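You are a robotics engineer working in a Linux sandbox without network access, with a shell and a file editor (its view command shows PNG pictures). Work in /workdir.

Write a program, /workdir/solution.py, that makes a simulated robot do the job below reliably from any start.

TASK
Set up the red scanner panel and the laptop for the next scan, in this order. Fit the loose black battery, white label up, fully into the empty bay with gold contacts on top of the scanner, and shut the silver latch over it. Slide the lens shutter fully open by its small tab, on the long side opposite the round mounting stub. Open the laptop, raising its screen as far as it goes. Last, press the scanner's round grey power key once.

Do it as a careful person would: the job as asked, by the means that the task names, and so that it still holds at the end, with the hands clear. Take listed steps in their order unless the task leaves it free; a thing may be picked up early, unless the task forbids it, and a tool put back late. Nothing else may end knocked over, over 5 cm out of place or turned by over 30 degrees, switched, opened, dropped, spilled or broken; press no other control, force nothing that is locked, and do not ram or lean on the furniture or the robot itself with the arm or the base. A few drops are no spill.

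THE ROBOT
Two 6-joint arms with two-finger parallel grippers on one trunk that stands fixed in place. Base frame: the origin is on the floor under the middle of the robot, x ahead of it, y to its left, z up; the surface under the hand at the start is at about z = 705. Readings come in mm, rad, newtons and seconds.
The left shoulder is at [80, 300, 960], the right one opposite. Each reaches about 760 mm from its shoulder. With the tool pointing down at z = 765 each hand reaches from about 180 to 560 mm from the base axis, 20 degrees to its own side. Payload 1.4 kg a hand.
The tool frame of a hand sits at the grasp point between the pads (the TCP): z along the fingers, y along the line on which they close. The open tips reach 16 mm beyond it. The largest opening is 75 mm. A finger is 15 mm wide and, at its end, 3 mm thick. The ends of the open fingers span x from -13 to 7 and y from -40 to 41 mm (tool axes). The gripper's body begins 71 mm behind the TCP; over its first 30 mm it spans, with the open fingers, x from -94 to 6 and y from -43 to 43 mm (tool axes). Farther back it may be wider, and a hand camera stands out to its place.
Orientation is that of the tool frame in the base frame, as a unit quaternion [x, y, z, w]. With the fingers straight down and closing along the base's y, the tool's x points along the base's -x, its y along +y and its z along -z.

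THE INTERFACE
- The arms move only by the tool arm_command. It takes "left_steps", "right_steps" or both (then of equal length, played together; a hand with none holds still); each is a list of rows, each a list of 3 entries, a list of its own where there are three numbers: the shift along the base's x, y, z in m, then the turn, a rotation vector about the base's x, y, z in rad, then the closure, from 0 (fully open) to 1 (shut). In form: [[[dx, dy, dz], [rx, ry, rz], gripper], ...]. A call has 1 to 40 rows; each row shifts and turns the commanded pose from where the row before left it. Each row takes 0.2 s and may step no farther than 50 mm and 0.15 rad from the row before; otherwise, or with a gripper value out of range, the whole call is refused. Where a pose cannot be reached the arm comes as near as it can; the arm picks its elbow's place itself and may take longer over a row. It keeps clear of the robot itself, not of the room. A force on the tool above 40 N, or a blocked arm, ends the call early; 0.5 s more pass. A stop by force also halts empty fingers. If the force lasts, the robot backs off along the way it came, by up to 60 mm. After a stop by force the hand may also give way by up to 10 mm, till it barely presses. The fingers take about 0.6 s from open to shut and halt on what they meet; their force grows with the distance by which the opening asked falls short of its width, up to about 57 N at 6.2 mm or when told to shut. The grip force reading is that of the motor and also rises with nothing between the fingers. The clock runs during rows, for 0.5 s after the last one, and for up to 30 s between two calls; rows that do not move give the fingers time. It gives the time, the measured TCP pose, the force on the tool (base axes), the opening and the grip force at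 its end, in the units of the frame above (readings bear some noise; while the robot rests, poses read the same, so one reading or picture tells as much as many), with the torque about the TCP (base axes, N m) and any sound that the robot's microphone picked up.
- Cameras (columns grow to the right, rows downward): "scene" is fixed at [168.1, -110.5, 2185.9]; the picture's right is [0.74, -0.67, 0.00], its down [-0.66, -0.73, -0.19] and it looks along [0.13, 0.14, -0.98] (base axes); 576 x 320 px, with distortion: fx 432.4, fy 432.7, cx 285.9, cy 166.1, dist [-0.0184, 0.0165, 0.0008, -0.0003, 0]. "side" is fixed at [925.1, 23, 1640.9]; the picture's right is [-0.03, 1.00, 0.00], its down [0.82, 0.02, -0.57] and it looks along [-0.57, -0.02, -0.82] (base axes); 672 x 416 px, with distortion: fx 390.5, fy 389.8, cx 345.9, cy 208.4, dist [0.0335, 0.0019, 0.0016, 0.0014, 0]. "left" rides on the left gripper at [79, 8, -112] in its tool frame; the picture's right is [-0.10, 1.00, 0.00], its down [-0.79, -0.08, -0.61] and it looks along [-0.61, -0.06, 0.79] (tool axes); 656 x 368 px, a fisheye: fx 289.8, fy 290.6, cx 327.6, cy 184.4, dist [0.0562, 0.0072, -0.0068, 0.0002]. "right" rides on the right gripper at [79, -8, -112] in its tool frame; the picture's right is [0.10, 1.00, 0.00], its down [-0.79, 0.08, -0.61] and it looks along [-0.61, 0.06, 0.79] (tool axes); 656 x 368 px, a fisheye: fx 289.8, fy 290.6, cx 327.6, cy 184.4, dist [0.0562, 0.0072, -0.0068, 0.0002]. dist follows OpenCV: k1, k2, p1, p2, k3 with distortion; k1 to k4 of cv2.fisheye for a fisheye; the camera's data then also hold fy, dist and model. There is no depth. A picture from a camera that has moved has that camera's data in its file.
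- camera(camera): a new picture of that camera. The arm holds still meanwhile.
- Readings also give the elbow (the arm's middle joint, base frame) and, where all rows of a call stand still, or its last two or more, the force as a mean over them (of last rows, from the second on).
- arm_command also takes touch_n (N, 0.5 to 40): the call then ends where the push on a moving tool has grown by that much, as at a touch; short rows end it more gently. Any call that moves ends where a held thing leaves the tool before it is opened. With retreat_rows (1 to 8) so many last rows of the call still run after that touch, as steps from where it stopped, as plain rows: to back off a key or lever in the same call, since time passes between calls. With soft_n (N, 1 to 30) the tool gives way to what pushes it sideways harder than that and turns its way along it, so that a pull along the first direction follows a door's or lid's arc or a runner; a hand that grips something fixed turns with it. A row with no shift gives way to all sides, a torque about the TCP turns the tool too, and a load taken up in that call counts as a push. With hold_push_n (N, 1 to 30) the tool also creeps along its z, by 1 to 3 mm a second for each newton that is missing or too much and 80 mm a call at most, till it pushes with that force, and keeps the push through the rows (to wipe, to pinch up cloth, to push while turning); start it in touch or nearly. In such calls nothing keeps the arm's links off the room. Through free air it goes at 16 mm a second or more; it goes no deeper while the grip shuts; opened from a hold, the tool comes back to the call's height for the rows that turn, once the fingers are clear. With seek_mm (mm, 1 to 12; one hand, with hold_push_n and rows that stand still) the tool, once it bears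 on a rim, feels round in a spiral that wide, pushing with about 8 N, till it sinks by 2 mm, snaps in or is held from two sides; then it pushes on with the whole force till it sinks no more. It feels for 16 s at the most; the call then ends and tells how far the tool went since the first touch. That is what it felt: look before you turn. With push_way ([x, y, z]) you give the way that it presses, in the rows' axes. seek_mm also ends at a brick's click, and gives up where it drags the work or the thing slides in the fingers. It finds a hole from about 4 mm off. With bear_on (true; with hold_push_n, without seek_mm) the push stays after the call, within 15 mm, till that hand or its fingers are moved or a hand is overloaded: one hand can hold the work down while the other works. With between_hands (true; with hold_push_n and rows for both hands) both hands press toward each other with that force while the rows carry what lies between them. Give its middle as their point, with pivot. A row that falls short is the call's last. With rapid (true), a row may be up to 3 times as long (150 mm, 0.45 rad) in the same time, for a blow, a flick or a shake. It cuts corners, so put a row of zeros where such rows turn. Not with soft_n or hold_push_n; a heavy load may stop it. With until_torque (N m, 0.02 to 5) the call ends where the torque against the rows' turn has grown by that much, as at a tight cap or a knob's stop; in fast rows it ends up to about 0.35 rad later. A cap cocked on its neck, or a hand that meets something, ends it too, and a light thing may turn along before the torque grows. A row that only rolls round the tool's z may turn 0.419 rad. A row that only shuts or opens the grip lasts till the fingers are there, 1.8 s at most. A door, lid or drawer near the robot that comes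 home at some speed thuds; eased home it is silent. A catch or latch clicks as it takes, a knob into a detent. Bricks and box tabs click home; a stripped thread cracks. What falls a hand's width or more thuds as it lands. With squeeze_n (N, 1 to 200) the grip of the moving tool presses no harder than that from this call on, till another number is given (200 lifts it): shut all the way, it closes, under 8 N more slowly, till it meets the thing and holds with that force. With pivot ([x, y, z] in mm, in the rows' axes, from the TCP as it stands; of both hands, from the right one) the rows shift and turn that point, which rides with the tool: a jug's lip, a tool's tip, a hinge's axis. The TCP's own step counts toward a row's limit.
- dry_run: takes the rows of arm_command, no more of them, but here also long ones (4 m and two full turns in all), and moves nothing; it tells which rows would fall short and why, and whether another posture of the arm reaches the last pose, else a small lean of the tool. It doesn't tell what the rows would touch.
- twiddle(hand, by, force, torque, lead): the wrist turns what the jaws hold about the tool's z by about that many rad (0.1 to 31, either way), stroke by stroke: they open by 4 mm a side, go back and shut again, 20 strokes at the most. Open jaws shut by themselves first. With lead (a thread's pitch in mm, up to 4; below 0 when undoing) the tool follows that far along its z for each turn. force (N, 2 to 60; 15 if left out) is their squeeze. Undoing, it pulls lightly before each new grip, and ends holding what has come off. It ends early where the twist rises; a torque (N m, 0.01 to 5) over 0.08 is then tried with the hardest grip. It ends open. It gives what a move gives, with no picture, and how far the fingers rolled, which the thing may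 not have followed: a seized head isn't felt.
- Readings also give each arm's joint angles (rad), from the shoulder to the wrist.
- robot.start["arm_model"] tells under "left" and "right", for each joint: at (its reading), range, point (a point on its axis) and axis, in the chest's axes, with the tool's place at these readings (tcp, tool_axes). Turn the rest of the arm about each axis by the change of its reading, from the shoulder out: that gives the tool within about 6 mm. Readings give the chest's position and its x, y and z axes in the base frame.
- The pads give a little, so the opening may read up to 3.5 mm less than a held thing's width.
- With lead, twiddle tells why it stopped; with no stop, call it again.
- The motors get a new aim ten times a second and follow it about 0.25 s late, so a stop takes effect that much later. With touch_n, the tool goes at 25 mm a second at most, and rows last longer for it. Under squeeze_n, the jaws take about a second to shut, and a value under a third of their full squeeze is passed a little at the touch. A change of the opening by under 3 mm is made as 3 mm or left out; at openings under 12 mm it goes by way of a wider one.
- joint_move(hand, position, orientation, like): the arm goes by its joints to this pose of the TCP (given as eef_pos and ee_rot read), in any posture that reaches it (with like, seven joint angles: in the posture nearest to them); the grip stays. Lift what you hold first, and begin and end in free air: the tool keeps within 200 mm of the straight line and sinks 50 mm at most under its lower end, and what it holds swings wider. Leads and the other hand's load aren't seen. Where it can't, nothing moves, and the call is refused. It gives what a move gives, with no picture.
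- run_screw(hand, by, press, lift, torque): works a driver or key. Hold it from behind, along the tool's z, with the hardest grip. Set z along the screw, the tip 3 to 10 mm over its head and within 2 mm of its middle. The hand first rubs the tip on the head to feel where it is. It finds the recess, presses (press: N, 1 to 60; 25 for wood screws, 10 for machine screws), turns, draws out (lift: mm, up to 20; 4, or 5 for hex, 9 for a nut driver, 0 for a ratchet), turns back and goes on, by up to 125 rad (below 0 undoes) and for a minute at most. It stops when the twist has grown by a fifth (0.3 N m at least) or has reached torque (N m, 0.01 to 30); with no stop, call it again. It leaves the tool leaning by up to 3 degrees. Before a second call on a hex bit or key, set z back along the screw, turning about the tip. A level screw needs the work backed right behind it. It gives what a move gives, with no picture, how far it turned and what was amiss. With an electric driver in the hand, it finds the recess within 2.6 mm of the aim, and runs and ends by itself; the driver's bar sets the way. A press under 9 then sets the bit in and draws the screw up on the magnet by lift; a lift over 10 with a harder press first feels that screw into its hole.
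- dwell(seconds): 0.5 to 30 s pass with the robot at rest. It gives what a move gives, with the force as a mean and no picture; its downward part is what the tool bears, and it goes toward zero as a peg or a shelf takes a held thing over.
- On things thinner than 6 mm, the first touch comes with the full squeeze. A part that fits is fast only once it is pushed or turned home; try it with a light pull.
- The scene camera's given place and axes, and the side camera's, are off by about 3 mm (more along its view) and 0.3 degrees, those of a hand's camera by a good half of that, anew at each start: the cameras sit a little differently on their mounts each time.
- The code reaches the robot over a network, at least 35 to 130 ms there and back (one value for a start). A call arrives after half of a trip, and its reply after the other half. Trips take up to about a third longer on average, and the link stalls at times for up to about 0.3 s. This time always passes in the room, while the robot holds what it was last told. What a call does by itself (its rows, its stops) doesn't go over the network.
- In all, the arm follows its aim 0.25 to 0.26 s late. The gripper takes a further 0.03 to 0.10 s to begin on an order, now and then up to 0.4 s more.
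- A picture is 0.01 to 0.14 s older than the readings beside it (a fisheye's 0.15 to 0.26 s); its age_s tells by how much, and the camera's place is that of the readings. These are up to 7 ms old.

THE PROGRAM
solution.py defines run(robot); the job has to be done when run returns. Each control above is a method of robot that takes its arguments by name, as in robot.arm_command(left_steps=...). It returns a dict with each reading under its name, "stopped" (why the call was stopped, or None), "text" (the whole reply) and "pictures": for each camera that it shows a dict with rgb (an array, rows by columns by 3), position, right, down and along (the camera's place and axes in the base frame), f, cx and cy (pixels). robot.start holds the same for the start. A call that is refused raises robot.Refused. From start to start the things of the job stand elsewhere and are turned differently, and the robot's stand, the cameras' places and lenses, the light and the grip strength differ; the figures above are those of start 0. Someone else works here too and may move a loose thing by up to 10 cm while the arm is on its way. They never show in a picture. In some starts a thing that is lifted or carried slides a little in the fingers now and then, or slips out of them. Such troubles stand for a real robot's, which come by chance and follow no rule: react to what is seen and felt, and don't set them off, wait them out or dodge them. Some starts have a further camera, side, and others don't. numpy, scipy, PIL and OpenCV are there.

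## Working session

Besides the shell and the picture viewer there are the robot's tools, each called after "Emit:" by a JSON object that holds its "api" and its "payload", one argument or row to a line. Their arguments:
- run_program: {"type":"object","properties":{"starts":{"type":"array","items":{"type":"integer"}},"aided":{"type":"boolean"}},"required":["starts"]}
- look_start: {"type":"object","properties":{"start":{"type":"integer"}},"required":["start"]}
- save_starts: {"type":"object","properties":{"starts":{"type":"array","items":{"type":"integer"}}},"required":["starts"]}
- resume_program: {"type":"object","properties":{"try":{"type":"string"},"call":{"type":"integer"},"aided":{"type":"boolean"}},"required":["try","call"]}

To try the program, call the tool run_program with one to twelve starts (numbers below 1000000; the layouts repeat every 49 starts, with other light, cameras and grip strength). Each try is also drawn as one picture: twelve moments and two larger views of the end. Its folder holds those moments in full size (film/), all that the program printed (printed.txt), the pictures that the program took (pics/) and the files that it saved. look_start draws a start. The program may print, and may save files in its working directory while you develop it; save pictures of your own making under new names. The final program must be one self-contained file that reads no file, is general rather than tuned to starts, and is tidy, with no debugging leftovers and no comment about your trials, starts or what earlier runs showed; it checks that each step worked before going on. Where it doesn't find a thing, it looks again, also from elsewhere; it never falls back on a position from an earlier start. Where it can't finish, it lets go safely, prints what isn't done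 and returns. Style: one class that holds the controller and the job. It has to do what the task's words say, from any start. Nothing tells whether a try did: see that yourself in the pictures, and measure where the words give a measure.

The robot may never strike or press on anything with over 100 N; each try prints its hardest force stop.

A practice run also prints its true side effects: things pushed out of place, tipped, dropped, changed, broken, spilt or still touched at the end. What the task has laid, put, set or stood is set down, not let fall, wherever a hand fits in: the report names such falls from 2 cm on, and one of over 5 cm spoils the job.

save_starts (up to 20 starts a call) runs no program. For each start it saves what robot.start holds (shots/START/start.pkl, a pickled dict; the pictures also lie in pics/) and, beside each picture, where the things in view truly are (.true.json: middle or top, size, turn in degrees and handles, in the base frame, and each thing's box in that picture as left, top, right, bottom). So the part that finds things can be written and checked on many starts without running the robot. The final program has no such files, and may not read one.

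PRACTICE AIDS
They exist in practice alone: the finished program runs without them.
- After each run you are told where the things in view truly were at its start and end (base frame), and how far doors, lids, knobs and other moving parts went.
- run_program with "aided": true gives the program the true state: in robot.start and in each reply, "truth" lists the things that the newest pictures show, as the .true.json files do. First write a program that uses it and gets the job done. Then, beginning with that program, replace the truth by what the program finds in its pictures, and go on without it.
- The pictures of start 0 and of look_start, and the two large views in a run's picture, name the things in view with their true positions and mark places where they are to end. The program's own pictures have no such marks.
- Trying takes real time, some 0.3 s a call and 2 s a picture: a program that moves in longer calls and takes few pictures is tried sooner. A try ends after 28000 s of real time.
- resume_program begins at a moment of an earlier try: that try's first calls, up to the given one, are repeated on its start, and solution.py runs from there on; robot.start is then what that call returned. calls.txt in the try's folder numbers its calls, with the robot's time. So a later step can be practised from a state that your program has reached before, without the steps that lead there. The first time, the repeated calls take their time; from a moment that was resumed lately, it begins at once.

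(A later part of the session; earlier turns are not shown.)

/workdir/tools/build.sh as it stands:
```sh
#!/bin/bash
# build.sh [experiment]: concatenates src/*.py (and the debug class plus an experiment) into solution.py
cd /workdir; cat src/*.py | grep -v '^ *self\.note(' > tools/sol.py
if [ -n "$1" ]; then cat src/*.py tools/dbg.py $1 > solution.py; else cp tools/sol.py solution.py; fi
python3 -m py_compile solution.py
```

```bash
cd /workdir && cat src/60_battery.py src/70_controls.py
```

```text
    # ------------------------------------------------------------------------ battery

    def see_battery(self, view, near, radius=140):
        """Finds the battery, label up, near a point, and reads which way round it lies."""
        floors = (TABLE + RED_TOP, TABLE) if near[2] > TABLE + 55 else (TABLE, TABLE + RED_TOP)
        self.battery_known = any(self.detect(view, 'battery', near[:2], radius, floor) for floor in floors)
        if not self.battery_known:
            return False
        pose, to_camera = self.frame('battery'), inverse(self.camera_frame(view))
        lines = [project(view, carry(to_camera @ pose, np.column_stack(grid(xs, np.linspace(-28, 28, 57), [30]))))
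                 for xs in (np.linspace(-9, -2, 8), np.linspace(2, 9, 8))]
        upper, lower = (sample(view['planes'][LIGHT], pixels).mean() for pixels in lines)
        if upper > lower:
            self.anchor['battery'] = self.anchor['battery'] @ turn('z', np.pi)
            signs = np.ones(len(self.state))
            signs[SLOT['battery']] = -1, -1, 1, -1, -1, 1
            self.state, self.spread = self.state * signs, self.spread * np.outer(signs, signs)
        return True

    def battery_places(self):
        """Where to look for the battery: where it was, where a fixed camera shows its like, and then all over."""
        if 'battery' in self.anchor:
            yield carry(self.frame('battery'), [0, 0, 32])
        for hand in SIDE:
            self.park(hand)
        for view in self.look_around():
            if self.detect(view, 'battery', (350, 50), 450):
                yield carry(self.frame('battery'), [0, 0, 32])
        yield carry(self.frame('scanner'), [20, 0, 100])
        yield from LOOKOUTS

    def find_battery(self):
        eye = None
        for point in self.battery_places():
            view = self.inspect(point, distances=(215, 255) if eye is None else (255, 320), shun=eye)
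            self.correct(view, 'scanner')
            if self.see_battery(view, point, 140 if eye is None else 200):
                return
            eye = self.camera_frame(view)[:3, 3]
        raise RuntimeError('the battery is not to be seen')

    def plan_carry(self):
        """The hand, the grasp and the goal of the next carry: the bay, or a stop for a better grasp."""
        here, scanner = self.frame('battery'), self.frame('scanner')
        places = np.array([here, scanner @ BAY])
        scores = self.grasp_scores(places)
        if not np.isfinite(scores.max((1, 2))).all():
            return None
        if (scores.min(0) - GRASP_COST).max() < 6:
            x, y, yaw = grid((45, 75), (-90, -30, 105), np.arange(0, 360, 45) * DEG)
            stops = np.concatenate([scanner @ shift(x, y, RED_TOP) @ turn('z', yaw),
                                    here @ turn('z', np.arange(45, 360, 45) * DEG)])
            stops = stops[self.room_around('battery', stops) > 14]
            places, scores = np.concatenate([places, stops]), np.concatenate([scores, self.grasp_scores(stops)])
        carries = np.minimum(scores[:, None], scores) - GRASP_COST
        ease = carries.max((2, 3))
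        worth = ease[:, 1].copy()
        for _ in range(2):
            worth = np.maximum(worth, np.minimum(ease + 8, worth).max(1) - 7)
        choices = np.minimum(ease[0] + 8, worth) - 7
        choices[:2] = -np.inf, ease[0, 1]
        goal = int(choices.argmax())
        if not np.isfinite(choices[goal]):
            return None
        hand, grasp = np.unravel_index(carries[0, goal].argmax(), carries.shape[2:])
        return list(SIDE)[hand], GRASPS[grasp], None if goal == 1 else places[goal]

    def grasp_scores(self, places):
        """The scores of all grasps of the battery, by place, hand and grasp."""
        lifts = shift(z=np.array([0, 50.0]))
        return np.array([[self.rate(hand, lifts @ (pose @ GRASPS)[:, None], 52, ('battery', 'rim', 'strip', 'scanner')
                                    if pose[2, 3] > TABLE + 40 else ('battery',), {'battery': pose}, 1.0)
                          for hand in SIDE] for pose in places])

    def pick(self, hand, grasp):
        """Takes the battery with the grasp; False if it is no longer where the plan took it to be."""
        self.calibrate(hand)
        planned = self.frame('battery')
        self.travel(hand, shift(z=60) @ planned @ grasp, 58)
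        for height in (24, 0):
            view = self.look(hand)
            self.correct(view, 'scanner')
            self.see_battery(view, planned[:3, 3])
            change = inverse(planned) @ self.frame('battery')
            if not self.battery_known or norm(change[:2, 3]) > 15 or abs(heading(change)) > 10 * DEG:
                self.move(hand, shift(z=height + 15) @ self.tool(hand))
                return False
            pose = shift(z=height) @ self.frame('battery') @ grasp
            self.settle(hand, pose, 1.5, 3)
        self.grip(hand, 0)
        if not 33 < self.width(hand) < 42:
            self.battery_known = False
            raise RuntimeError('the fingers missed the battery')
        held = inverse(self.tool(hand) @ inverse(grasp)) @ self.frame('battery')
        self.place('battery', self.tool(hand) @ inverse(grasp) @ shift(0, *held[1:3, 3]), [1, 2, 2, 0.03, 0.01, 0.01], hand)
        self.move(hand, shift(z=35) @ pose)
        self.see_held(hand)
        return True

    def see_held(self, hand):
        """Measures how the battery sits in the fingers, where it may have slid, and where the scanner is."""
        view = self.look(hand)
        self.doubt('battery', [0.1, 0.4, 0.4, 0.008, 0.002, 0.002])
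        if not self.correct(view, 'battery', share=0.8):
            self.doubt('battery', [0.3, 5, 5, 0.15, 0.01, 0.01])
            self.correct(view, 'battery', share=0.7)
        self.correct(view, 'scanner')

    def holding_at(self, hand, pose):
        """The tool pose that puts the held battery at the pose."""
        return pose @ inverse(self.frame('battery')) @ self.tool(hand)

    def let_go(self, hand):
        """Opens the fingers round the battery, which stands on something, and draws them out."""
        self.holder, pose = 'room', self.frame('battery')
        self.place('battery', pose, [2, 2, 2, 0.04, 0.04, 0.04])
        self.relax(hand)
        self.grip(hand, 54)
        self.move(hand, shift(z=45) @ self.tool(hand))

    def set_down(self, hand, pose):
        """Sets the held battery down at the pose."""
        offset = inverse(self.frame('scanner')) @ pose
        self.travel(hand, self.holding_at(hand, shift(z=35) @ pose))
        self.see_held(hand)
        pose = self.frame('scanner') @ offset if pose[2, 3] > TABLE + 40 else pose
        self.settle(hand, self.holding_at(hand, shift(z=35) @ pose), 2, 1)
        self.move(hand, self.holding_at(hand, shift(z=-12) @ pose), pace=8)
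        self.let_go(hand)

    def put_aside(self, hand):
        """Sets the held battery down on the nearest free place on the scanner or the table."""
        here, scanner = self.frame('battery'), self.frame('scanner')
        x, y, z = grid(np.arange(-240, 241, 30), np.arange(-240, 241, 30), (0, RED_TOP))
        spots = scanner @ shift(x, y, z) @ turn('z', heading(here) - heading(scanner))
        spots = spots[((z == 0) | (np.abs(x - 48) < 30) & (np.abs(y) < 115)) & (self.room_around('battery', spots) > 12)]
        paths = shift(z=np.array([35, 0])) @ self.holding_at(hand, spots)[:, None]
        index = self.best_path(paths, norm((spots - here)[:, :3, 3]) / 10, 54, [hand], touch=('scanner', 'table'))[1]
        if index is None:
            raise RuntimeError('there is no place to set the battery down')
        self.set_down(hand, spots[index])

    def in_bay(self):
        """How far the battery is from its seat: sideways, upward and by its tilt."""
        seat = inverse(self.frame('scanner') @ BAY) @ self.frame('battery')
        return norm(seat[:2, 3]), seat[2, 3], angle_between(seat[:3, 2], UP)

    def is_seated(self):
        return np.less(self.in_bay(), (3, 2.5, 3 * DEG)).all()

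    def insert(self, hand):
        """Dips a corner of the held battery into the bay, slides it to the walls, levels it and presses it home."""
        def tool(side, inward, height, tilted):
            corner = np.array([19 * side, -31, 0])
            tilt = turn('x', 4 * DEG * tilted) @ turn('y', 7 * DEG * side * tilted)
            pose = at(corner + [-side * inward, inward, height]) @ tilt @ at(-corner)
            return self.holding_at(hand, self.frame('scanner') @ BAY @ pose)

        self.travel(hand, shift(z=45) @ tool(1, 5, 0, 0))
        self.see_held(hand)
        paths = np.array([[tool(side, 4, 12, 1), tool(side, 0, 5, 1)] for side in (1, -1)])
        side = (1, -1)[self.rate(hand, paths, self.width(hand), ('rim', 'strip', 'post', 'bar')).argmax()]
        for _ in range(4):
            self.settle(hand, tool(side, 4, 15, 1), 2, 2)
            self.see_held(hand)
            self.settle(hand, tool(side, 4, 11, 1), 1.5, 3)
            self.note('hover', False)
            self.heard, sag = '', self.aim[hand] - self.read_joints(hand)
            self.move(hand, tool(side, 4, 3, 1), pace=6)
            self.note('down', False)
            self.move(hand, tool(side, -8, 2, 1), tool(side, -6, -2, 0), tool(side, 0, -8, 0), pace=6)
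            self.note('in', False)
            for force in (8, 8):
                if 'snap' not in self.heard and self.in_bay()[1] < 5:
                    self.play(hand, [self.aim[hand] + self.give(hand, -force * UP)], 8)
            self.relax(hand)
            self.doubt('scanner', NUDGED)
            self.see_held(hand)
            self.note('end', False)
            if 'snap' in self.heard or self.is_seated():
                self.let_go(hand)
                return
            self.play(hand, [self.read_joints(hand) + sag], 10, still=0)
            self.move(hand, shift(z=12) @ self.tool(hand), pace=8)
        raise RuntimeError('the battery does not go into the bay')

    def fit_battery(self):
        for _ in range(8):
            if not self.battery_known:
                self.find_battery()
            self.bring_within_reach('scanner', self.plan_key, self.plan_carry)
            hand, grasp, goal = self.plan_carry()
            if not self.pick(hand, grasp):
                continue
            if goal is not None:
                self.set_down(hand, goal)
                continue
            self.insert(hand)
            self.correct(self.look(hand), 'scanner', 'battery')
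            self.note('left', False)
            if self.is_seated():
                self.place('battery', self.frame('scanner') @ BAY, [0.5] * 3 + [0.005] * 3, 'scanner')
                return True
        return False

    # --------------------------------------------------------- latch, shutter and key

    def plan_slide(self, points, ways, touch, moved):
        """The hand and its poses, in the scanner's frame, that come down beside a part and push it along the points.

        Each point gives the tips' lowest height. The first pose hovers, the second stands short of the first point.
        """
        scanner = self.frame('scanner')
        turns = turn('z', -heading(scanner)) @ leaning((0, 8, 16, 30, 45, 60))
        poses = shift(z=tip_lead(turns, [-UP])) @ touching(points, ways, turns)
        start = at(-12 * ways[0]) @ poses[:, :1]
        paths = np.concatenate([shift(z=45) @ start, start, poses], 1)
        moved = {name: scanner @ frames[[0, 0, *range(len(points))]] for name, frames in moved.items()}
        cost = 12 * angle_between(turns[:, :3, 2], -UP) + 0.25 * tip_lead(turns, ways).max(1)
        hand, index = self.best_path(scanner @ paths, cost, 0, touch=touch, moved=moved)
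        return hand and (hand, paths[index], ways)

    def slide(self, hand, path, ways):
        """Comes down beside a part of the scanner, pushes it along the path, and draws back."""
        self.calibrate(hand)
        self.travel(hand, self.frame('scanner') @ path[0], 0)
        for height in (22, 0):
            self.see(self.look(hand), 'scanner')
            self.settle(hand, self.frame('scanner') @ shift(z=height) @ path[1], 2, 3)
        scanner = self.frame('scanner')
        self.heard = ''
        self.push(hand, scanner @ path[2:], ways @ scanner[:3, :3].T, 6, beyond=7, level=True)
        self.relax(hand)
        self.doubt('scanner', NUDGED)
        back = at(-8 * scanner[:3, :3] @ ways[-1]) @ self.tool(hand)
        self.move(hand, back, shift(z=45) @ back, pace=12)

    def see_part(self, name, points, towards, values):
        """Measures the latch or the shutter, which lies along the points, from the direction towards."""
        eye = None
        for _ in range(3):
            scanner = self.frame('scanner')
            view = self.inspect(carry(scanner, points), scanner[:3, :3] @ towards, (190, 230), shun=eye)
            eye = self.camera_frame(view)[:3, 3]
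            if self.see(view, 'scanner', least=20):
                return self.measure(view, name, values)
        raise RuntimeError(f'the {name} is not to be seen')

    def plan_latch(self):
        bars = LATCH_PIVOT @ turn('z', np.linspace(min(self.value('latch'), 80 * DEG), LATCH_SHUT + 2 * DEG, 6))
        return self.plan_slide(carry(bars, [42, -3, 106]), bars[:, :3, 1], ('bar', 'fin'), {'latch': bars})

    def shut_latch(self):
        """Swings the latch over the battery; it is shut if it was heard to take or is seen there."""
        for _ in range(3):
            self.bring_within_reach('scanner', self.plan_latch)
            self.slide(*self.plan_latch())
            taken = 'click' in self.heard
            self.assume('latch', LATCH_SHUT, 0.05)
            sweep = carry(LATCH_PIVOT, [[0, 0, 103], [50, 0, 103], [0, 50, 103]])
            angle = self.see_part('latch', sweep, UP, np.arange(0, 93, 2) * DEG)
            self.note('latch %.0f' % (angle / DEG), None)
            if angle > LATCH_SHUT - (20 if taken else 3) * DEG:
                self.assume('latch', LATCH_SHUT, 0.02)
                return True
        return False

    def plan_shutter(self):
        tabs = shift(y=np.linspace(min(self.value('shutter'), 28), SHUTTER_TRAVEL + 2, 3))
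        plans = (self.plan_slide(carry(tabs, point), tabs[:, :3, 1], ('tab',), {'shutter': tabs})
                 for point in ([133, 7, 36], [135, 7, 43]))
        return next(filter(None, plans), None)

    def open_shutter(self):
        """Pushes the tab against its stop and sees that it is there."""
        for _ in range(3):
            self.bring_within_reach('scanner', self.plan_key, self.plan_shutter)
            self.slide(*self.plan_shutter())
            self.assume('shutter', SHUTTER_TRAVEL, 2)
            way = self.see_part('shutter', [[141, 10, 53], [141, 46, 53]], [1, 0, 1], np.arange(0, 37, 0.5))
            self.note('shutter %.1f' % way, None)
            if way > SHUTTER_TRAVEL - 3:
                self.put_back('scanner', self.plan_key)
                return True
        return False

    def plan_key(self):
        """The hand and its pose, in the scanner's frame, with the shut tips on the power key."""
        scanner = self.frame('scanner')
        turns = turn('z', -heading(scanner)) @ leaning((0, 8, 16, 30, 45, 60))
        poses = touching(POWER_KEY, -UP[None], turns)
        paths = scanner @ shift(z=np.array([45, 3])) @ poses
        hand, index = self.best_path(paths, 15 * angle_between(turns[:, :3, 2], -UP), 0, touch=('strip', 'scanner'))
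        return hand and (hand, poses[index, 0])

    def display_lit(self):
        """Whether the scanner's display, which is black while it is off, shines blue; a second view confirms a no."""
        eye = None
        for _ in range(2):
            view = self.inspect(carry(self.frame('scanner'), DISPLAY[::7]), distances=(190, 230), shun=eye)
            eye = self.camera_frame(view)[:3, 3]
            self.see(view, 'scanner')
            pixels = project(view, carry(inverse(self.camera_frame(view)) @ self.frame('scanner'), DISPLAY))
            blue = -sample(view['planes'][GOLD], pixels) * sample(view['free'], pixels)
            self.note('display %s' % np.round(np.percentile(blue, (25, 50, 75)), 2), None)
            if np.percentile(blue, 40) > 0.045:
                return True
        return False

    def press_power_key(self):
        """Presses the key; a further try is made only while the display is seen to stay dark."""
        for _ in range(3):
            if self.key_touched and self.display_lit():
                return True
            self.bring_within_reach('scanner', self.plan_key)
            self.press(*self.plan_key())
        return self.display_lit()

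    def press(self, hand, pose):
        """Taps the key, deeper each time till it clicks; down and up go in one call, as a long press switches off."""
        self.calibrate(hand)
        self.travel(hand, self.frame('scanner') @ shift(z=45) @ pose, 0)
        for height in (22, 8):
            self.see(self.look(hand), 'scanner', least=18)
            self.settle(hand, self.frame('scanner') @ shift(z=height) @ pose, 1.5, 3)
        self.heard, self.key_touched, pose = '', True, self.frame('scanner') @ pose
        self.note('key', False, hand, pose)
        for depth in (8, 14, 20):
            if 'click' not in self.heard:
                self.move(hand, shift(z=-depth) @ pose, shift(z=10) @ pose, pace=7)
                self.note('key', False, hand, pose)
        self.move(hand, shift(z=45) @ pose)
```

```bash
cd /workdir && cat src/75_laptop.py src/80_drag.py src/90_job.py; cat tools/dbg.py exp/all.py exp/e12.py tools/plans.py
```

```text
    # ------------------------------------------------------------------------- laptop

    def see_base(self):
        """Corrects the laptop's place by the fixed cameras; searches for it if it has been moved."""
        views = [self.look(camera) for camera in self.fixed_cameras]
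        return (sum(self.correct(view, 'laptop', share=0.75, least=18) for view in views)
                or any(self.see(view, 'laptop') for view in views))

    def see_laptop(self):
        """Measures the laptop from where a hand camera sees the whole screen; tries other views if it does not."""
        eye, known = None, (self.state.copy(), self.spread.copy(), dict(self.anchor))
        for angle in (self.value('lid'), self.value('lid'), 25 * DEG, 75 * DEG):
            self.assume('lid', angle, 3 * DEG)
            lid = self.frame('lid')
            way = -lid[:3, 2] - self.frame('laptop')[:3, 1]
            way[2] = max(way[2], 0)
            view = self.inspect(carry(lid, EDGES['screen']['point'][::4] - 2 * UP), way, (380, 460, 540), shun=eye)
            eye = self.camera_frame(view)[:3, 3]
            if self.see_base() and self.scan(view, 'lid', np.arange(12, 136, 6) * DEG, 3 * DEG, 'screen'):
                return
            self.state, self.spread, self.anchor = known[0].copy(), known[1].copy(), dict(known[2])
        raise RuntimeError('the laptop is not to be seen')

    def lid_strokes(self, angles):
        """Ways to push the lid through the angles: poses in the laptop's frame, and scores by hand, way and angle."""
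        laptop, lids = self.frame('laptop'), HINGE @ turn('x', -angles)
        turns = turn('z', -heading(laptop)) @ leaning((50, 65, 80, 95), 90)
        turns = turns[turns[:, 1, 2] > 0.35]
        spots = np.column_stack(grid(np.linspace(-186, 186, 7), (-242, -210, -170, -135, -110, -88), [-3.5]))
        poses = np.concatenate([touching(carry(lids, spot), lids[:, :3, 2], turns) for spot in spots])
        slant = angle_between(poses[..., :3, 2], lids[:, :3, 2])
        force = lid_moment(angles) / np.repeat(-spots[:, 1], len(turns))[:, None]
        scores = np.full((len(SIDE),) + force.shape, -np.inf)
        for side, hand in enumerate(SIDE):
            rows = np.arange(len(poses))
            for k, way in enumerate(lid_ways(angles) @ laptop[:3, :3].T):
                rows = rows[(slant[rows, k] < 72 * DEG) & (force[rows, k] < 12)]
                paths = laptop @ at(np.outer((0, -25) if k == 0 else [0], lids[k, :3, 2])) @ poses[rows, k, None]
                scores[side, rows, k] = self.rate(hand, paths, 0, ('lid',), {'lid': laptop @ lids[k]}, 2,
                                                  force[rows, k, None, None] * way) - 6 * slant[rows, k] - force[rows, k]
                rows = rows[np.isfinite(scores[side, rows, k])]
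        return poses, np.minimum.accumulate(scores, -1)

    def lid_within_reach(self):
        """Whether both the next and the last stretch of the lid's way can be pushed."""
        now, end = self.value('lid'), LID_STOP + 3 * DEG
        return all(np.isfinite(self.lid_strokes(np.linspace(*stretch, 2))[1][..., -1].max())
                   for stretch in ((end, max(now, 115 * DEG)), (now, min(now + 15 * DEG, end))))

    def raise_lid(self):
        """Pushes the lid from inside as far as one stroke can."""
        now, end = self.value('lid'), LID_STOP + 3 * DEG
        angles = np.linspace(now, end, int(abs(end - now) / (5 * DEG)) + 2)
        poses, scores = self.lid_strokes(angles)
        scores += 20 * angles + 6 * (angles == end) + [[[3 * self.is_out(hand)]] for hand in SIDE]
        scores[..., 0] = -np.inf
        if not np.isfinite(scores.max()):
            raise RuntimeError('the lid is out of reach')
        side, index, last = np.unravel_index(scores.argmax(), scores.shape)
        hand, path, angles = list(SIDE)[side], poses[index, :last + 1], angles[:last + 1]
        self.note('stroke %s %s %s' % (hand, np.round(angles[[0, -1]] / DEG), self.rel(HINGE @ turn('x', -angles[0]), path[0] @ TIP)), None)
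        hover = at(-25 * turn('x', -now)[:3, 2]) @ path[0]
        self.calibrate(hand)
        self.travel(hand, self.frame('laptop') @ hover, 0)
        laptop, first = self.frame('laptop'), (inverse(HINGE) @ path[0] @ TIP)[1:3, 3]
        self.settle(hand, laptop @ hover, 4, 2)
        load = lid_moment(now) / norm(first)
        self.push(hand, laptop @ path, lid_ways(angles) @ laptop[:3, :3].T, load + 5, 0.5 * load)
        tip = self.tool(hand) @ TIP
        self.relax(hand)
        self.doubt('laptop', [6, 6, 0, 0, 0, 0.03])
        self.see_base()
        tip = (inverse(self.frame('laptop') @ HINGE) @ tip)[1:3, 3]
        self.assume('lid', now + np.arctan2(*tip) - np.arctan2(*first), 3 * DEG)
        self.note('lid by tip %.1f' % (self.value('lid') / DEG), None)
        self.move(hand, at(-30 * self.frame('lid')[:3, 2]) @ self.tool(hand))

    def open_laptop(self):
        for _ in range(6):
            self.see_laptop()
            self.note('lid %.1f laptop %s' % (self.value('lid') / DEG, self.rel(np.eye(4), self.frame('laptop') @ shift(-30.3, -137.65))), None)
            if self.value('lid') > LID_STOP - 3 * DEG:
                self.put_back('laptop')
                return True
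            self.bring_within_reach('laptop', self.lid_within_reach)
            self.raise_lid()
        return False

    # ------------------------------------------------- sliding the scanner or the laptop

    def holds(self, name):
        """Where a hand can pull or push a thing, in its frame: (point, directions, tool poses, opening, parts)."""
        holds = []
        if name == 'scanner':
            walls = [((123, y, 45), 180) for y in (-145, -70, 85, 145)] + [((-68, y, 40), 0) for y in (-135, -65, 65, 135)]
            walls += [((x, 160 * end, 40), -90 * end) for x in (0, 100) for end in (-1, 1)]
            pitch, flip = grid(np.arange(20, 61, 10) * DEG, (0, np.pi))
            turns = turn('y', pitch) @ turn('z', flip) @ DOWN
            stub, tab = np.array([-105, 0, 36]), np.array([126, 11 + self.value('shutter'), 40])
            holds.append((stub, range(132, 229, 12), at(stub) @ turn('z', np.pi) @ turns, OPEN, ('stub',)))
            if self.value('shutter') < 5:
                holds.append((tab, range(-60, 1, 12), touching(tab, -EAST[None], turns)[:, 0], 32, ('tab', 'scanner')))
        else:
            walls = [((x, -284, 20), 90) for x in range(-180, 181, 60)] + [((-204, -260, 20), 0)]
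            walls += [((204, y, 20), 180) for y in (-255, -140, -30)]
            swivel, flip = grid(np.arange(-45, 46, 15) * DEG, (0, np.pi))
            for x in (-182, -120, 0, 120, 182) if self.value('lid') < 45 * DEG else ():
                edge = HINGE @ turn('x', -self.value('lid')) @ shift(x, -254, 2.5)
                poses = edge @ turn('z', swivel) @ turn('x', -np.pi / 2) @ turn('z', flip)
                holds.append((edge[:3, 3], range(-135, -44, 15), poses, 50, ()))
        for point, direction in walls:
            way = turn('z', direction * DEG)[None, :3, 0]
            turns = leaning((20, 45, 65), 45)
            poses = touching(np.array(point), way, turns[turns[:, :3, 2] @ way[0] > 0.25])[:, 0]
            holds.append((np.array(point), direction + np.array([-22, 0, 22]), poses, 0, ('scanner', 'strip', 'base')))
        return holds

    def strokes(self, name, worst):
        """The free strokes that leave a thing less far out of place than worst, the best first."""
        here, strokes = self.frame(name), []
        home = self.home.get(name, here)
        for hold in self.holds(name):
            for direction in np.array(hold[1]) * DEG:
                path, force = slid(name, hold[0], direction, 26)
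                gaps, away = self.room_around(name, here @ path), displacement(name, home, here @ path)
                free = (np.minimum.accumulate(gaps) > min(gaps[0], 15) - 2) & (away < worst)
                prices = away + 0.5 * self.useless.count(tuple(hold[0]))
                prices += overhang(home, here @ path) / 25 * (name == 'scanner')
                strokes += [(prices[k], path[:k + 1], direction, force, hold) for k in range(3, len(path)) if free[k]]
        return [stroke[1:] for stroke in sorted(strokes, key=lambda stroke: stroke[0])]

    def plan_drag(self, name, plans, worst=np.inf):
        """The best stroke that a hand can make, such that the plans can be made at its end and 30 mm before."""
        here, frames, hopeless = self.frame(name), self.frames(), set()
        vain = np.empty((0, 1, 4, 4))
        for path, direction, force, (point, _, poses, opening, touch) in self.strokes(name, worst):
            ends = here @ path[[-4, -1]]
            if (*point, direction) in hopeless or (displacement(name, vain, ends) < 0.12).any():
                continue
            way, marks = turn('z', direction)[:3, 0], path[[0, 0, 0, len(path) // 2, -1]]
            hover = poses @ shift(z=-45) if opening else at(40 * UP - 20 * way) @ poses
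            paths = here @ marks @ np.stack([hover, poses if opening else at(-20 * way) @ poses] + [poses] * 3, 1)
            moved = {rider: here @ marks @ inverse(here) @ frames[rider] for rider in self.riders(name)}
            load = force * (way + 0.4 * UP * (opening > 0))
            hand, index = self.best_path(paths, 0, opening, touch=touch, moved=moved, margin=2,
                                         loads=(here @ marks)[:, :3, :3] @ load)
            if hand is None:
                hopeless.add((*point, direction))
                continue
            for end in ends:
                with self.supposing(name, end):
                    possible = all(plan() for plan in plans)
                if not possible:
                    vain = np.vstack([vain, [[end]]])
                    break
            else:
                return hand, point, hover[index], poses[index], opening, path, load
        return None

    def drag(self, name, hand, point, hover, pose, opening, path, load):
        """Takes hold of a thing, or sets the shut tips against it, and slides it along the path."""
        self.note('drag %s %s hold %s load %s to %s' % (name, hand, self.rel(np.eye(4), pose), np.round(load, 1), self.rel(FOOTING[name][0], path[-1] @ FOOTING[name][0])), None)
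        self.calibrate(hand)
        self.travel(hand, self.frame(name) @ hover, opening)
        self.correct(self.look(hand), 'scanner' if name == 'scanner' else 'screen', share=0.8, least=30)
        here, way = self.frame(name), unit(load)
        self.home.setdefault(name, here)
        self.settle(hand, here @ hover, 3, 1)
        self.settle(hand, here @ at(-15 * way * (not opening)) @ pose, 2, 3)
        if opening:
            self.grip(hand, 0)
        if not opening or self.width(hand) > 3:
            tools = here @ path @ (inverse(here) @ self.tool(hand) if opening else pose)
            self.push(hand, tools, (here @ path)[:, :3, :3] @ way, 30, 0.5 * norm(load), level=not opening)
            self.relax(hand)
            self.place(name, here @ path[norm((tools - self.tool(hand))[:, :3, 3]).argmin()], [12, 12, 1, 0, 0, 0.1])
        if opening:
            self.grip(hand, opening)
        back = self.tool(hand) @ inverse(pose) @ hover
        self.move(hand, back if opening else at(-20 * self.frame(name)[:3, :3] @ way) @ self.tool(hand), back)
        if name == 'scanner':
            self.doubt(name, NUDGED)
            self.see(self.inspect(carry(self.frame(name), [20, 0, 75]), distances=(255, 295)), name)
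        else:
            self.doubt('lid', 4 * DEG)
            self.see_laptop()
        if displacement(name, here, self.frame(name)) < 0.15:
            self.useless.append(tuple(point))
        self.note('dragged %s; from home %s' % (self.rel(here @ FOOTING[name][0], self.frame(name) @ FOOTING[name][0]), self.rel(self.home[name] @ FOOTING[name][0], self.frame(name) @ FOOTING[name][0])), None)

    def bring_within_reach(self, name, *plans):
        """Slides a thing, as little as is needed, till all the plans can be made, or at least the last."""
        for _ in range(3):
            if all(plan() for plan in plans):
                return
            stroke = self.plan_drag(name, plans)
            if stroke:
                self.drag(name, *stroke)
            elif len(plans) > 1:
                return self.bring_within_reach(name, *plans[1:])
        if not plans[-1]():
            raise RuntimeError(f'the {name} is out of reach')

    def put_back(self, name, *plans):
        """Slides a thing back toward where it stood, as far as the plans can still be made; True once it is near."""
        for _ in range(7):
            away = displacement(name, self.home[name], self.frame(name)) if name in self.home else 0
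            stroke = away > 0.72 and self.plan_drag(name, plans, away - 0.12)
            if not stroke:
                break
            self.drag(name, *stroke)
        return away < 0.95

    # ---------------------------------------------------------------------------- job

    def recover(self):
        """Lets go of all, the battery on the table or the scanner, takes the hands away and looks again."""
        for hand in filter(self.is_out, SIDE):
            self.relax(hand)
            if self.holder == hand:
                self.put_aside(hand)
            elif self.closure[hand] == 1 and self.width(hand) > 3:
                self.grip(hand, min(self.width(hand) + 20, OPEN))
            self.park(hand)
        self.look_around()

    def attempt(self, step):
        """Does a step, and begins it anew after a mishap; True once it is seen to be done."""
        for _ in range(3):
            try:
                return step()
            except (RuntimeError, self.robot.Refused) as mishap:
                print('Mishap:', mishap)
            try:
                self.recover()
            except (RuntimeError, self.robot.Refused) as mishap:
                print('Mishap:', mishap)
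        return False

    def do_job(self):
        steps = {'find the scanner and the laptop': self.survey,
                 'fit the battery': self.fit_battery,
                 'shut the latch': self.shut_latch,
                 'open the shutter': self.open_shutter,
                 'open the laptop': self.open_laptop,
                 'press the power key': self.press_power_key}
        left = list(steps)
        while left and self.attempt(steps[left[0]]):
            self.note('DONE ' + left[0], None)
            left.pop(0)
        left += [f'slide the {name} back to its place' for name in list(self.home)
                 if not self.attempt(lambda: self.put_back(name))]
        for hand in SIDE:
            self.attempt(lambda: self.park(hand))
        print('Not done: ' + ', '.join(left) if left else 'All is done.')


def run(robot):
    ScanSetup(robot).do_job()


import pickle, time
class Dbg(ScanSetup):
    def __init__(s, robot):
        s.views = []; s.T = []; s.t0 = time.time()
        if 'scene' not in robot.start['pictures']: robot.start['pictures']['scene'] = None
        s.truth = {}
        class Tap:
            def __getattr__(_, k): return getattr(robot, k)
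            def camera(_, **kw):
                r = robot.camera(**kw)
                s.truth.update({t['name']: t for t in r.get('truth') or []}); return r
        super().__init__(Tap())
    def look(s, camera):
        v = super().look(camera)
        s.views.append(dict(pic={k: x for k, x in v.items() if k not in ('planes', 'free')}, **s.snapshot()))
        return v
    def snapshot(s):
        d = {k: x for k, x in s.__dict__.items() if k not in ('robot', 'views', 'T', 't0')}
        d['readings'] = {k: x for k, x in s.readings.items() if k not in ('pictures', 'truth', 'arm_model')}
        return pickle.loads(pickle.dumps(d))
    def correct(s, view, *names, **kw):
        m = s.match(view, *names); ok = super().correct(view, *names, **kw)
        print('  see', len(s.views) - 1, view['name'], names, '%.2f' % m[0], m[1], ok)
        return ok
    def play(s, hand, *a, **kw):
        ok = super().play(hand, *a, **kw)
        s.T.append((hand, s.readings['t'], s.aim[hand].copy(), s.read[hand].copy(), s.readings[hand + '_ft_force'], s.readings[hand + '_ft_torque'], s.width(hand)))
        extra = [l for l in s.readings['text'].split('\n') if l.split(':')[0] not in s.readings and l.strip()]
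        if extra or not ok: print('  !!', hand, s.readings['t'], s.readings['stopped'], ' | '.join(extra)[:300])
        return ok
    def take_readings(s, r):
        if r.get('heard'): print('  HEARD', r['t'], r['heard'])
        super().take_readings(r)
    def show(s, hand, pose=None, tag=''):
        r = s.readings; o = '%s %s t%.0f' % (tag, hand[0], r['t'])
        if pose is not None: o += ' err %s %s' % (np.round((s.tool(hand) - pose)[:3, 3], 1), np.round(rotation_between(pose, s.tool(hand)) / DEG, 1))
        print(o, 'F', r[hand + '_ft_force'], 'w', r[hand + '_width'], r[hand + '_finger_force'])
    def rel(s, a, b):
        D = inverse(a) @ b
        return np.round(np.r_[D[:3, 3], Rotation.from_matrix(D[:3, :3]).as_rotvec() / DEG], 1)
    def dump(s):
        s.views.append(dict(pic=None, **s.snapshot())); pickle.dump(s.views, open('views.pkl', 'wb')); pickle.dump(s.T, open('calls.pkl', 'wb'))
    def note(s, tag, see=True, hand=None, pose=None):
        if see is None: return print(tag, 't%.0f' % s.readings['t'])
        if hand: return s.show(hand, pose, tag)
        if see: s.see_held(s.holder); s.show(s.holder)
        print(tag, 'in bay', s.rel(s.frame('scanner') @ BAY, s.frame('battery')))
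    def pick(s, hand, grasp):
        print('pick', hand, 'pitch %.0f' % (np.arcsin(-grasp[2, 0]) / DEG), grasp[:3, 3].round(0), 'battery at', s.rel(np.eye(4), s.frame('battery'))); return super().pick(hand, grasp)
    def set_down(s, hand, pose):
        print('set down at', s.rel(s.frame('scanner'), pose)); return super().set_down(hand, pose)
    def scan(s, view, name, *a):
        ok = super().scan(view, name, *a); m = s.match(view, *a[2:]); T = s.truth
        print('  scan', name, ok, '%.2f %d' % m[:2], 'value %.1f' % (s.value(name) / (1 if name == 'shutter' else DEG)))
        if name == 'lid': print('       laptop', s.rel(np.eye(4), s.frame('laptop') @ shift(-30.3, -137.65))[[0, 1, 5]], *(('TRUE', T['laptop lid']['now'], T['laptop']['centre'][:2], T['laptop']['yaw'], T['laptop']['tilt']) if 'laptop lid' in T else ()))
        return ok
    def detect(s, view, name, *a):
        ok = super().detect(view, name, *a)
        if name != 'battery' or not ok: print('  detect', view['name'], name, ok)
        return ok
    def plan_drag(s, *a):
        t = time.process_time(); r = super().plan_drag(*a); print('plan_drag %.1fs' % (time.process_time() - t)); return r
def guarded(robot, job):
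    j = Dbg(robot)
    try: job(j)
    except Exception:
        import traceback, sys; traceback.print_exc(file=sys.stdout)
    j.dump(); print('\n' * 2500)
def resumed(robot, run, t, job):
    """goes on from the state kept with the last picture at robot time t"""
    V = pickle.load(open(f'/workdir/runs/{run}/views.pkl', 'rb'))
    d = [d for d in V if abs(d['readings']['t'] - t) < 0.06][0]
    robot.start['pictures'] = {'scene': None}
    j = Dbg(robot); truth = j.truth
    j.__dict__.update({k: x for k, x in d.items() if k != 'pic'}); j.truth = truth
    try: job(j)
    except Exception:
        import traceback, sys; traceback.print_exc(file=sys.stdout)
    j.dump(); print('\n' * 2500)
def run(robot): guarded(robot, job)
def job(j):
    j.do_job()
    for c in j.fixed_cameras: j.look(c)
def run(robot): resumed(robot, '019_start14', 215.7, job)
def job(j):
    hand, pose = j.plan_key(); pose = j.frame('scanner') @ pose
    def tell():
        j.look(hand); j.look('scene')
        print([(k, {a: b for a, b in t.items() if a not in ('box', 'size', 'name', 'handles', 'handle')}) for k, t in j.truth.items() if 'power key' in k])
    j.settle(hand, shift(z=8) @ pose, 1.5, 3)
    for n in range(2):
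        for z in (3, 1, -1, -3, -5):
            j.move(hand, shift(z=z) @ pose, pace=5, start=shift(z=z + (5 if z == 3 else 2)) @ pose); j.note('key', False, hand, pose); print(j.readings['text'][-100:].split('\n')[-1]); tell()
        j.move(hand, shift(z=45) @ j.tool(hand), pace=15, ahead=j.read_joints(hand) - j.aim[hand])
        print(j.display_lit()); tell()
        print(list(j.truth)); print(j.truth.get('red scanner panel'))
        j.travel(hand, shift(z=45) @ pose); j.settle(hand, shift(z=8) @ pose, 1.5, 3)
"""offline: which plans exist per layout, and which drags would be chosen (drags are taken to go as planned)"""
from off import *
def rel(a,b):
    D=inverse(a)@b; return np.round([*D[:2,3],heading(D)/DEG])
def job(s):
    j=shot(s); F=true_frames(s); j.log=''
    for n in F: j.place(n,F[n],[1]*6)
    for h in SIDE: j.read[h]=PARK.copy()
    def drag(name,hand,point,hover,pose,opening,path,load):
        home=j.home.setdefault(name,j.frame(name)); C=FOOTING[name][0]
        j.place(name,j.frame(name)@path[-1],[1]*6)
        j.log+=' %s%s@%d>%s=%.1f'%(hand[0],np.round(point),round(np.arctan2(load[1],load[0])/DEG),rel(home@C,j.frame(name)@C),displacement(name,home,j.frame(name)))
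    j.drag=drag
    return j
def step(j,tag,f,*a):
    t=time.time(); j.log=''
    try:
        if f(*a) is False and len(a)==1: j.log+=' STUCK'
    except RuntimeError: j.log+=' NONE'
    return ' | %s%s(%.0fs)'%(tag,j.log,time.time()-t) if j.log else ''
if __name__=='__main__':
  for s in map(int,sys.argv[1:]):
    j=job(s); o='%2d'%s; B=j.bring_within_reach
    o+=step(j,'bay',B,'scanner',j.plan_key,j.plan_carry)
    j.place('battery',j.frame('scanner')@BAY,[1]*6,'scanner')
    o+=step(j,'latch',B,'scanner',j.plan_latch); j.assume('latch',np.pi/2,0.1)
    o+=step(j,'tab',B,'scanner',j.plan_key,j.plan_shutter); j.assume('shutter',34,0.1)
    o+=step(j,'back',j.put_back,'scanner',j.plan_key)
    o+=step(j,'lid',B,'laptop',j.lid_within_reach); j.assume('lid',LID_STOP,0.1)
    o+=step(j,'back',j.put_back,'laptop')
    o+=step(j,'key',B,'scanner',j.plan_key)
    o+=step(j,'back',j.put_back,'scanner')
    print(o,flush=True)
```

```bash
cd /workdir && tools/build.sh exp/all.py && cat tools/lg tools/allplans && timeout 550 tools/allplans 2>&1 | cut -c1-230
```

```text
#!/bin/bash
# short log of runs: lg 019_start3 ...
for r in "$@"; do /workdir/tools/pr $r ${W:-170} | grep -v "^push\|  see .*True$\|in bay\|^key\|^       laptop\|detect scene .* True\|HEARD\|^DONE find"; done
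#!/bin/bash
cd /workdir; tools/build.sh; cd tools; A=(${@:-$(seq 0 48)}); a=(); b=(); for i in ${!A[@]}; do if ((i%2)); then a+=(${A[i]}); else b+=(${A[i]}); fi; done
export OMP_NUM_THREADS=1 OPENBLAS_NUM_THREADS=1
(timeout 560 python3 plans.py ${a[@]} > /tmp/p0 2>&1 &  timeout 560 python3 plans.py ${b[@]} > /tmp/p1 2>&1; wait); sort -n /tmp/p0 /tmp/p1 | sed 's/\.\([] ]\)/\1/g; s/  */ /g'
 0 | lid l[-182 -219 169]@-75>[ 12 -29 17]=0.7(1s)
 1 | lid l[-182 -219 169]@-75>[ 12 -29 17]=0.7(1s)
 2 | lid l[-182 -219 169]@-60>[ 21 -26 19]=0.8(1s) | back l[-180 -284 20]@112>[ 5 1 -1]=0.1(0s)
 3
 4 | lid l[-182 -219 169]@-60>[ 10 -14 9]=0.4(0s)
 5 | lid l[-182 -219 169]@-60>[ 10 -14 9]=0.4(0s)
 6 | lid l[-182 -219 169]@-75>[ 12 -29 17]=0.7(1s)
 7 | lid l[-182 -219 169]@-60>[ 10 -14 9]=0.4(0s)
 8
 9 | lid l[-182 -219 169]@-75>[ 12 -29 17]=0.7(1s)
10 | lid l[-182 -219 169]@-75>[ 12 -29 17]=0.7(1s)
11 | lid l[-182 -219 169]@-60>[ 10 -14 9]=0.4(0s)
12 | lid l[-182 -219 169]@-60>[ 21 -26 19]=0.8(1s) | back l[-180 -284 20]@112>[ 5 1 -1]=0.1(0s)
13 | lid l[-182 -219 169]@-75>[ 12 -29 17]=0.7(1s)
14
15 | lid l[-182 -219 169]@-75>[ 12 -29 17]=0.7(1s)
16 | lid l[-182 -219 169]@-75>[ 12 -29 17]=0.7(1s)
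17 | bay r[100 160 40]@-68>[ 6 -31 -21]=0.8(2s) | back l[123 85 45]@158>[-12 -17 -8]=0.4(0s)
18 | bay r[100 160 40]@-68>[ -6 -76 -53]=2.0(15s) | tab r[123 145 45]@158>[-37 -36 -7]=1.0(1s) | back r[ 100 -160 40]@68>[-28 -10 12]=0.6(0s)
19
20 | lid l[-182 -219 169]@-75>[ 12 -29 17]=0.7(1s)
21 | lid l[-182 -219 169]@-75>[ 12 -29 17]=0.7(1s)
22 | lid l[-182 -219 169]@-75>[ 16 -34 21]=0.9(2s) | back l[-180 -284 20]@112>[-3 -2 -3]=0.1(0s)
23 | lid l[-182 -219 169]@-75>[ 12 -29 17]=0.7(1s)
24
25 | lid l[-182 -219 169]@-75>[ 12 -29 17]=0.7(1s)
26 | lid l[-182 -219 169]@-75>[ 12 -29 17]=0.7(1s)
27 | tab r[-105 0 36]@168>[-183 91 -29]=4.1(20s) | back r[-68 -65 40]@-22>[-59 53 39]=1.7 l[ 0 160 40]@-68>[-1 11 25]=0.8 r[-68 135 40]@0>[16 17 12]=0.5(1s)
28 | lid l[-182 -219 169]@-75>[ 12 -29 17]=0.7(1s)
29 | bay l[126 11 40]@-24>[ 48 -29 -15]=1.1(2s) | back l[123 85 45]@158>[ 11 -13 9]=0.4(0s)
30
31 | lid l[-182 -219 169]@-75>[ 12 -29 17]=0.7(1s)
32
33
34 | bay l[ -68 -135 40]@-22>[32 -5 28]=1.0(6s) | back r[ 123 -145 45]@158>[-10 -1 6]=0.2(0s)
35 | lid l[-182 -219 169]@-75>[ 12 -29 17]=0.7(1s)
36
37 | lid l[-182 -219 169]@-60>[ 21 -26 19]=0.8(1s) | back l[-180 -284 20]@112>[ 5 1 -1]=0.1(0s)
38 | lid l[-182 -219 169]@-75>[ 12 -29 17]=0.7(1s)
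39
40 | lid l[-182 -219 169]@-75>[ 12 -29 17]=0.7(1s)
41 | lid l[-182 -219 169]@-60>[ 10 -14 9]=0.4(1s)
42 | lid l[-182 -219 169]@-75>[ 12 -29 17]=0.7(1s)
43 | lid l[-182 -219 169]@-60>[ 10 -14 9]=0.4(0s)
44 | lid l[-182 -219 169]@-75>[ 12 -29 17]=0.7(1s)
45 | lid l[-182 -219 169]@-75>[ 16 -34 21]=0.9(2s) | back l[-180 -284 20]@112>[-3 -2 -3]=0.1(0s)
46 | lid l[-182 -219 169]@-75>[ 12 -29 17]=0.7(1s)
47 | bay r[100 160 40]@-68>[ 2 -58 -40]=1.5(8s) | tab l[126 11 40]@0>[ 95 -147 -47]=3.5(3s) | back r[123 85 45]@158>[ 8 -85 21]=1.7(0s) | back l[ 0 -160 40]@90>[-12 -12 11]=0.4(0s)
48 | lid l[-182 -219 169]@-75>[ 12 -29 17]=0.7(1s)
```

```bash
cd /workdir && tools/build.sh exp/all.py && tail -3 solution.py
```

```text
def job(j):
    j.do_job()
    for c in j.fixed_cameras: j.look(c)
```

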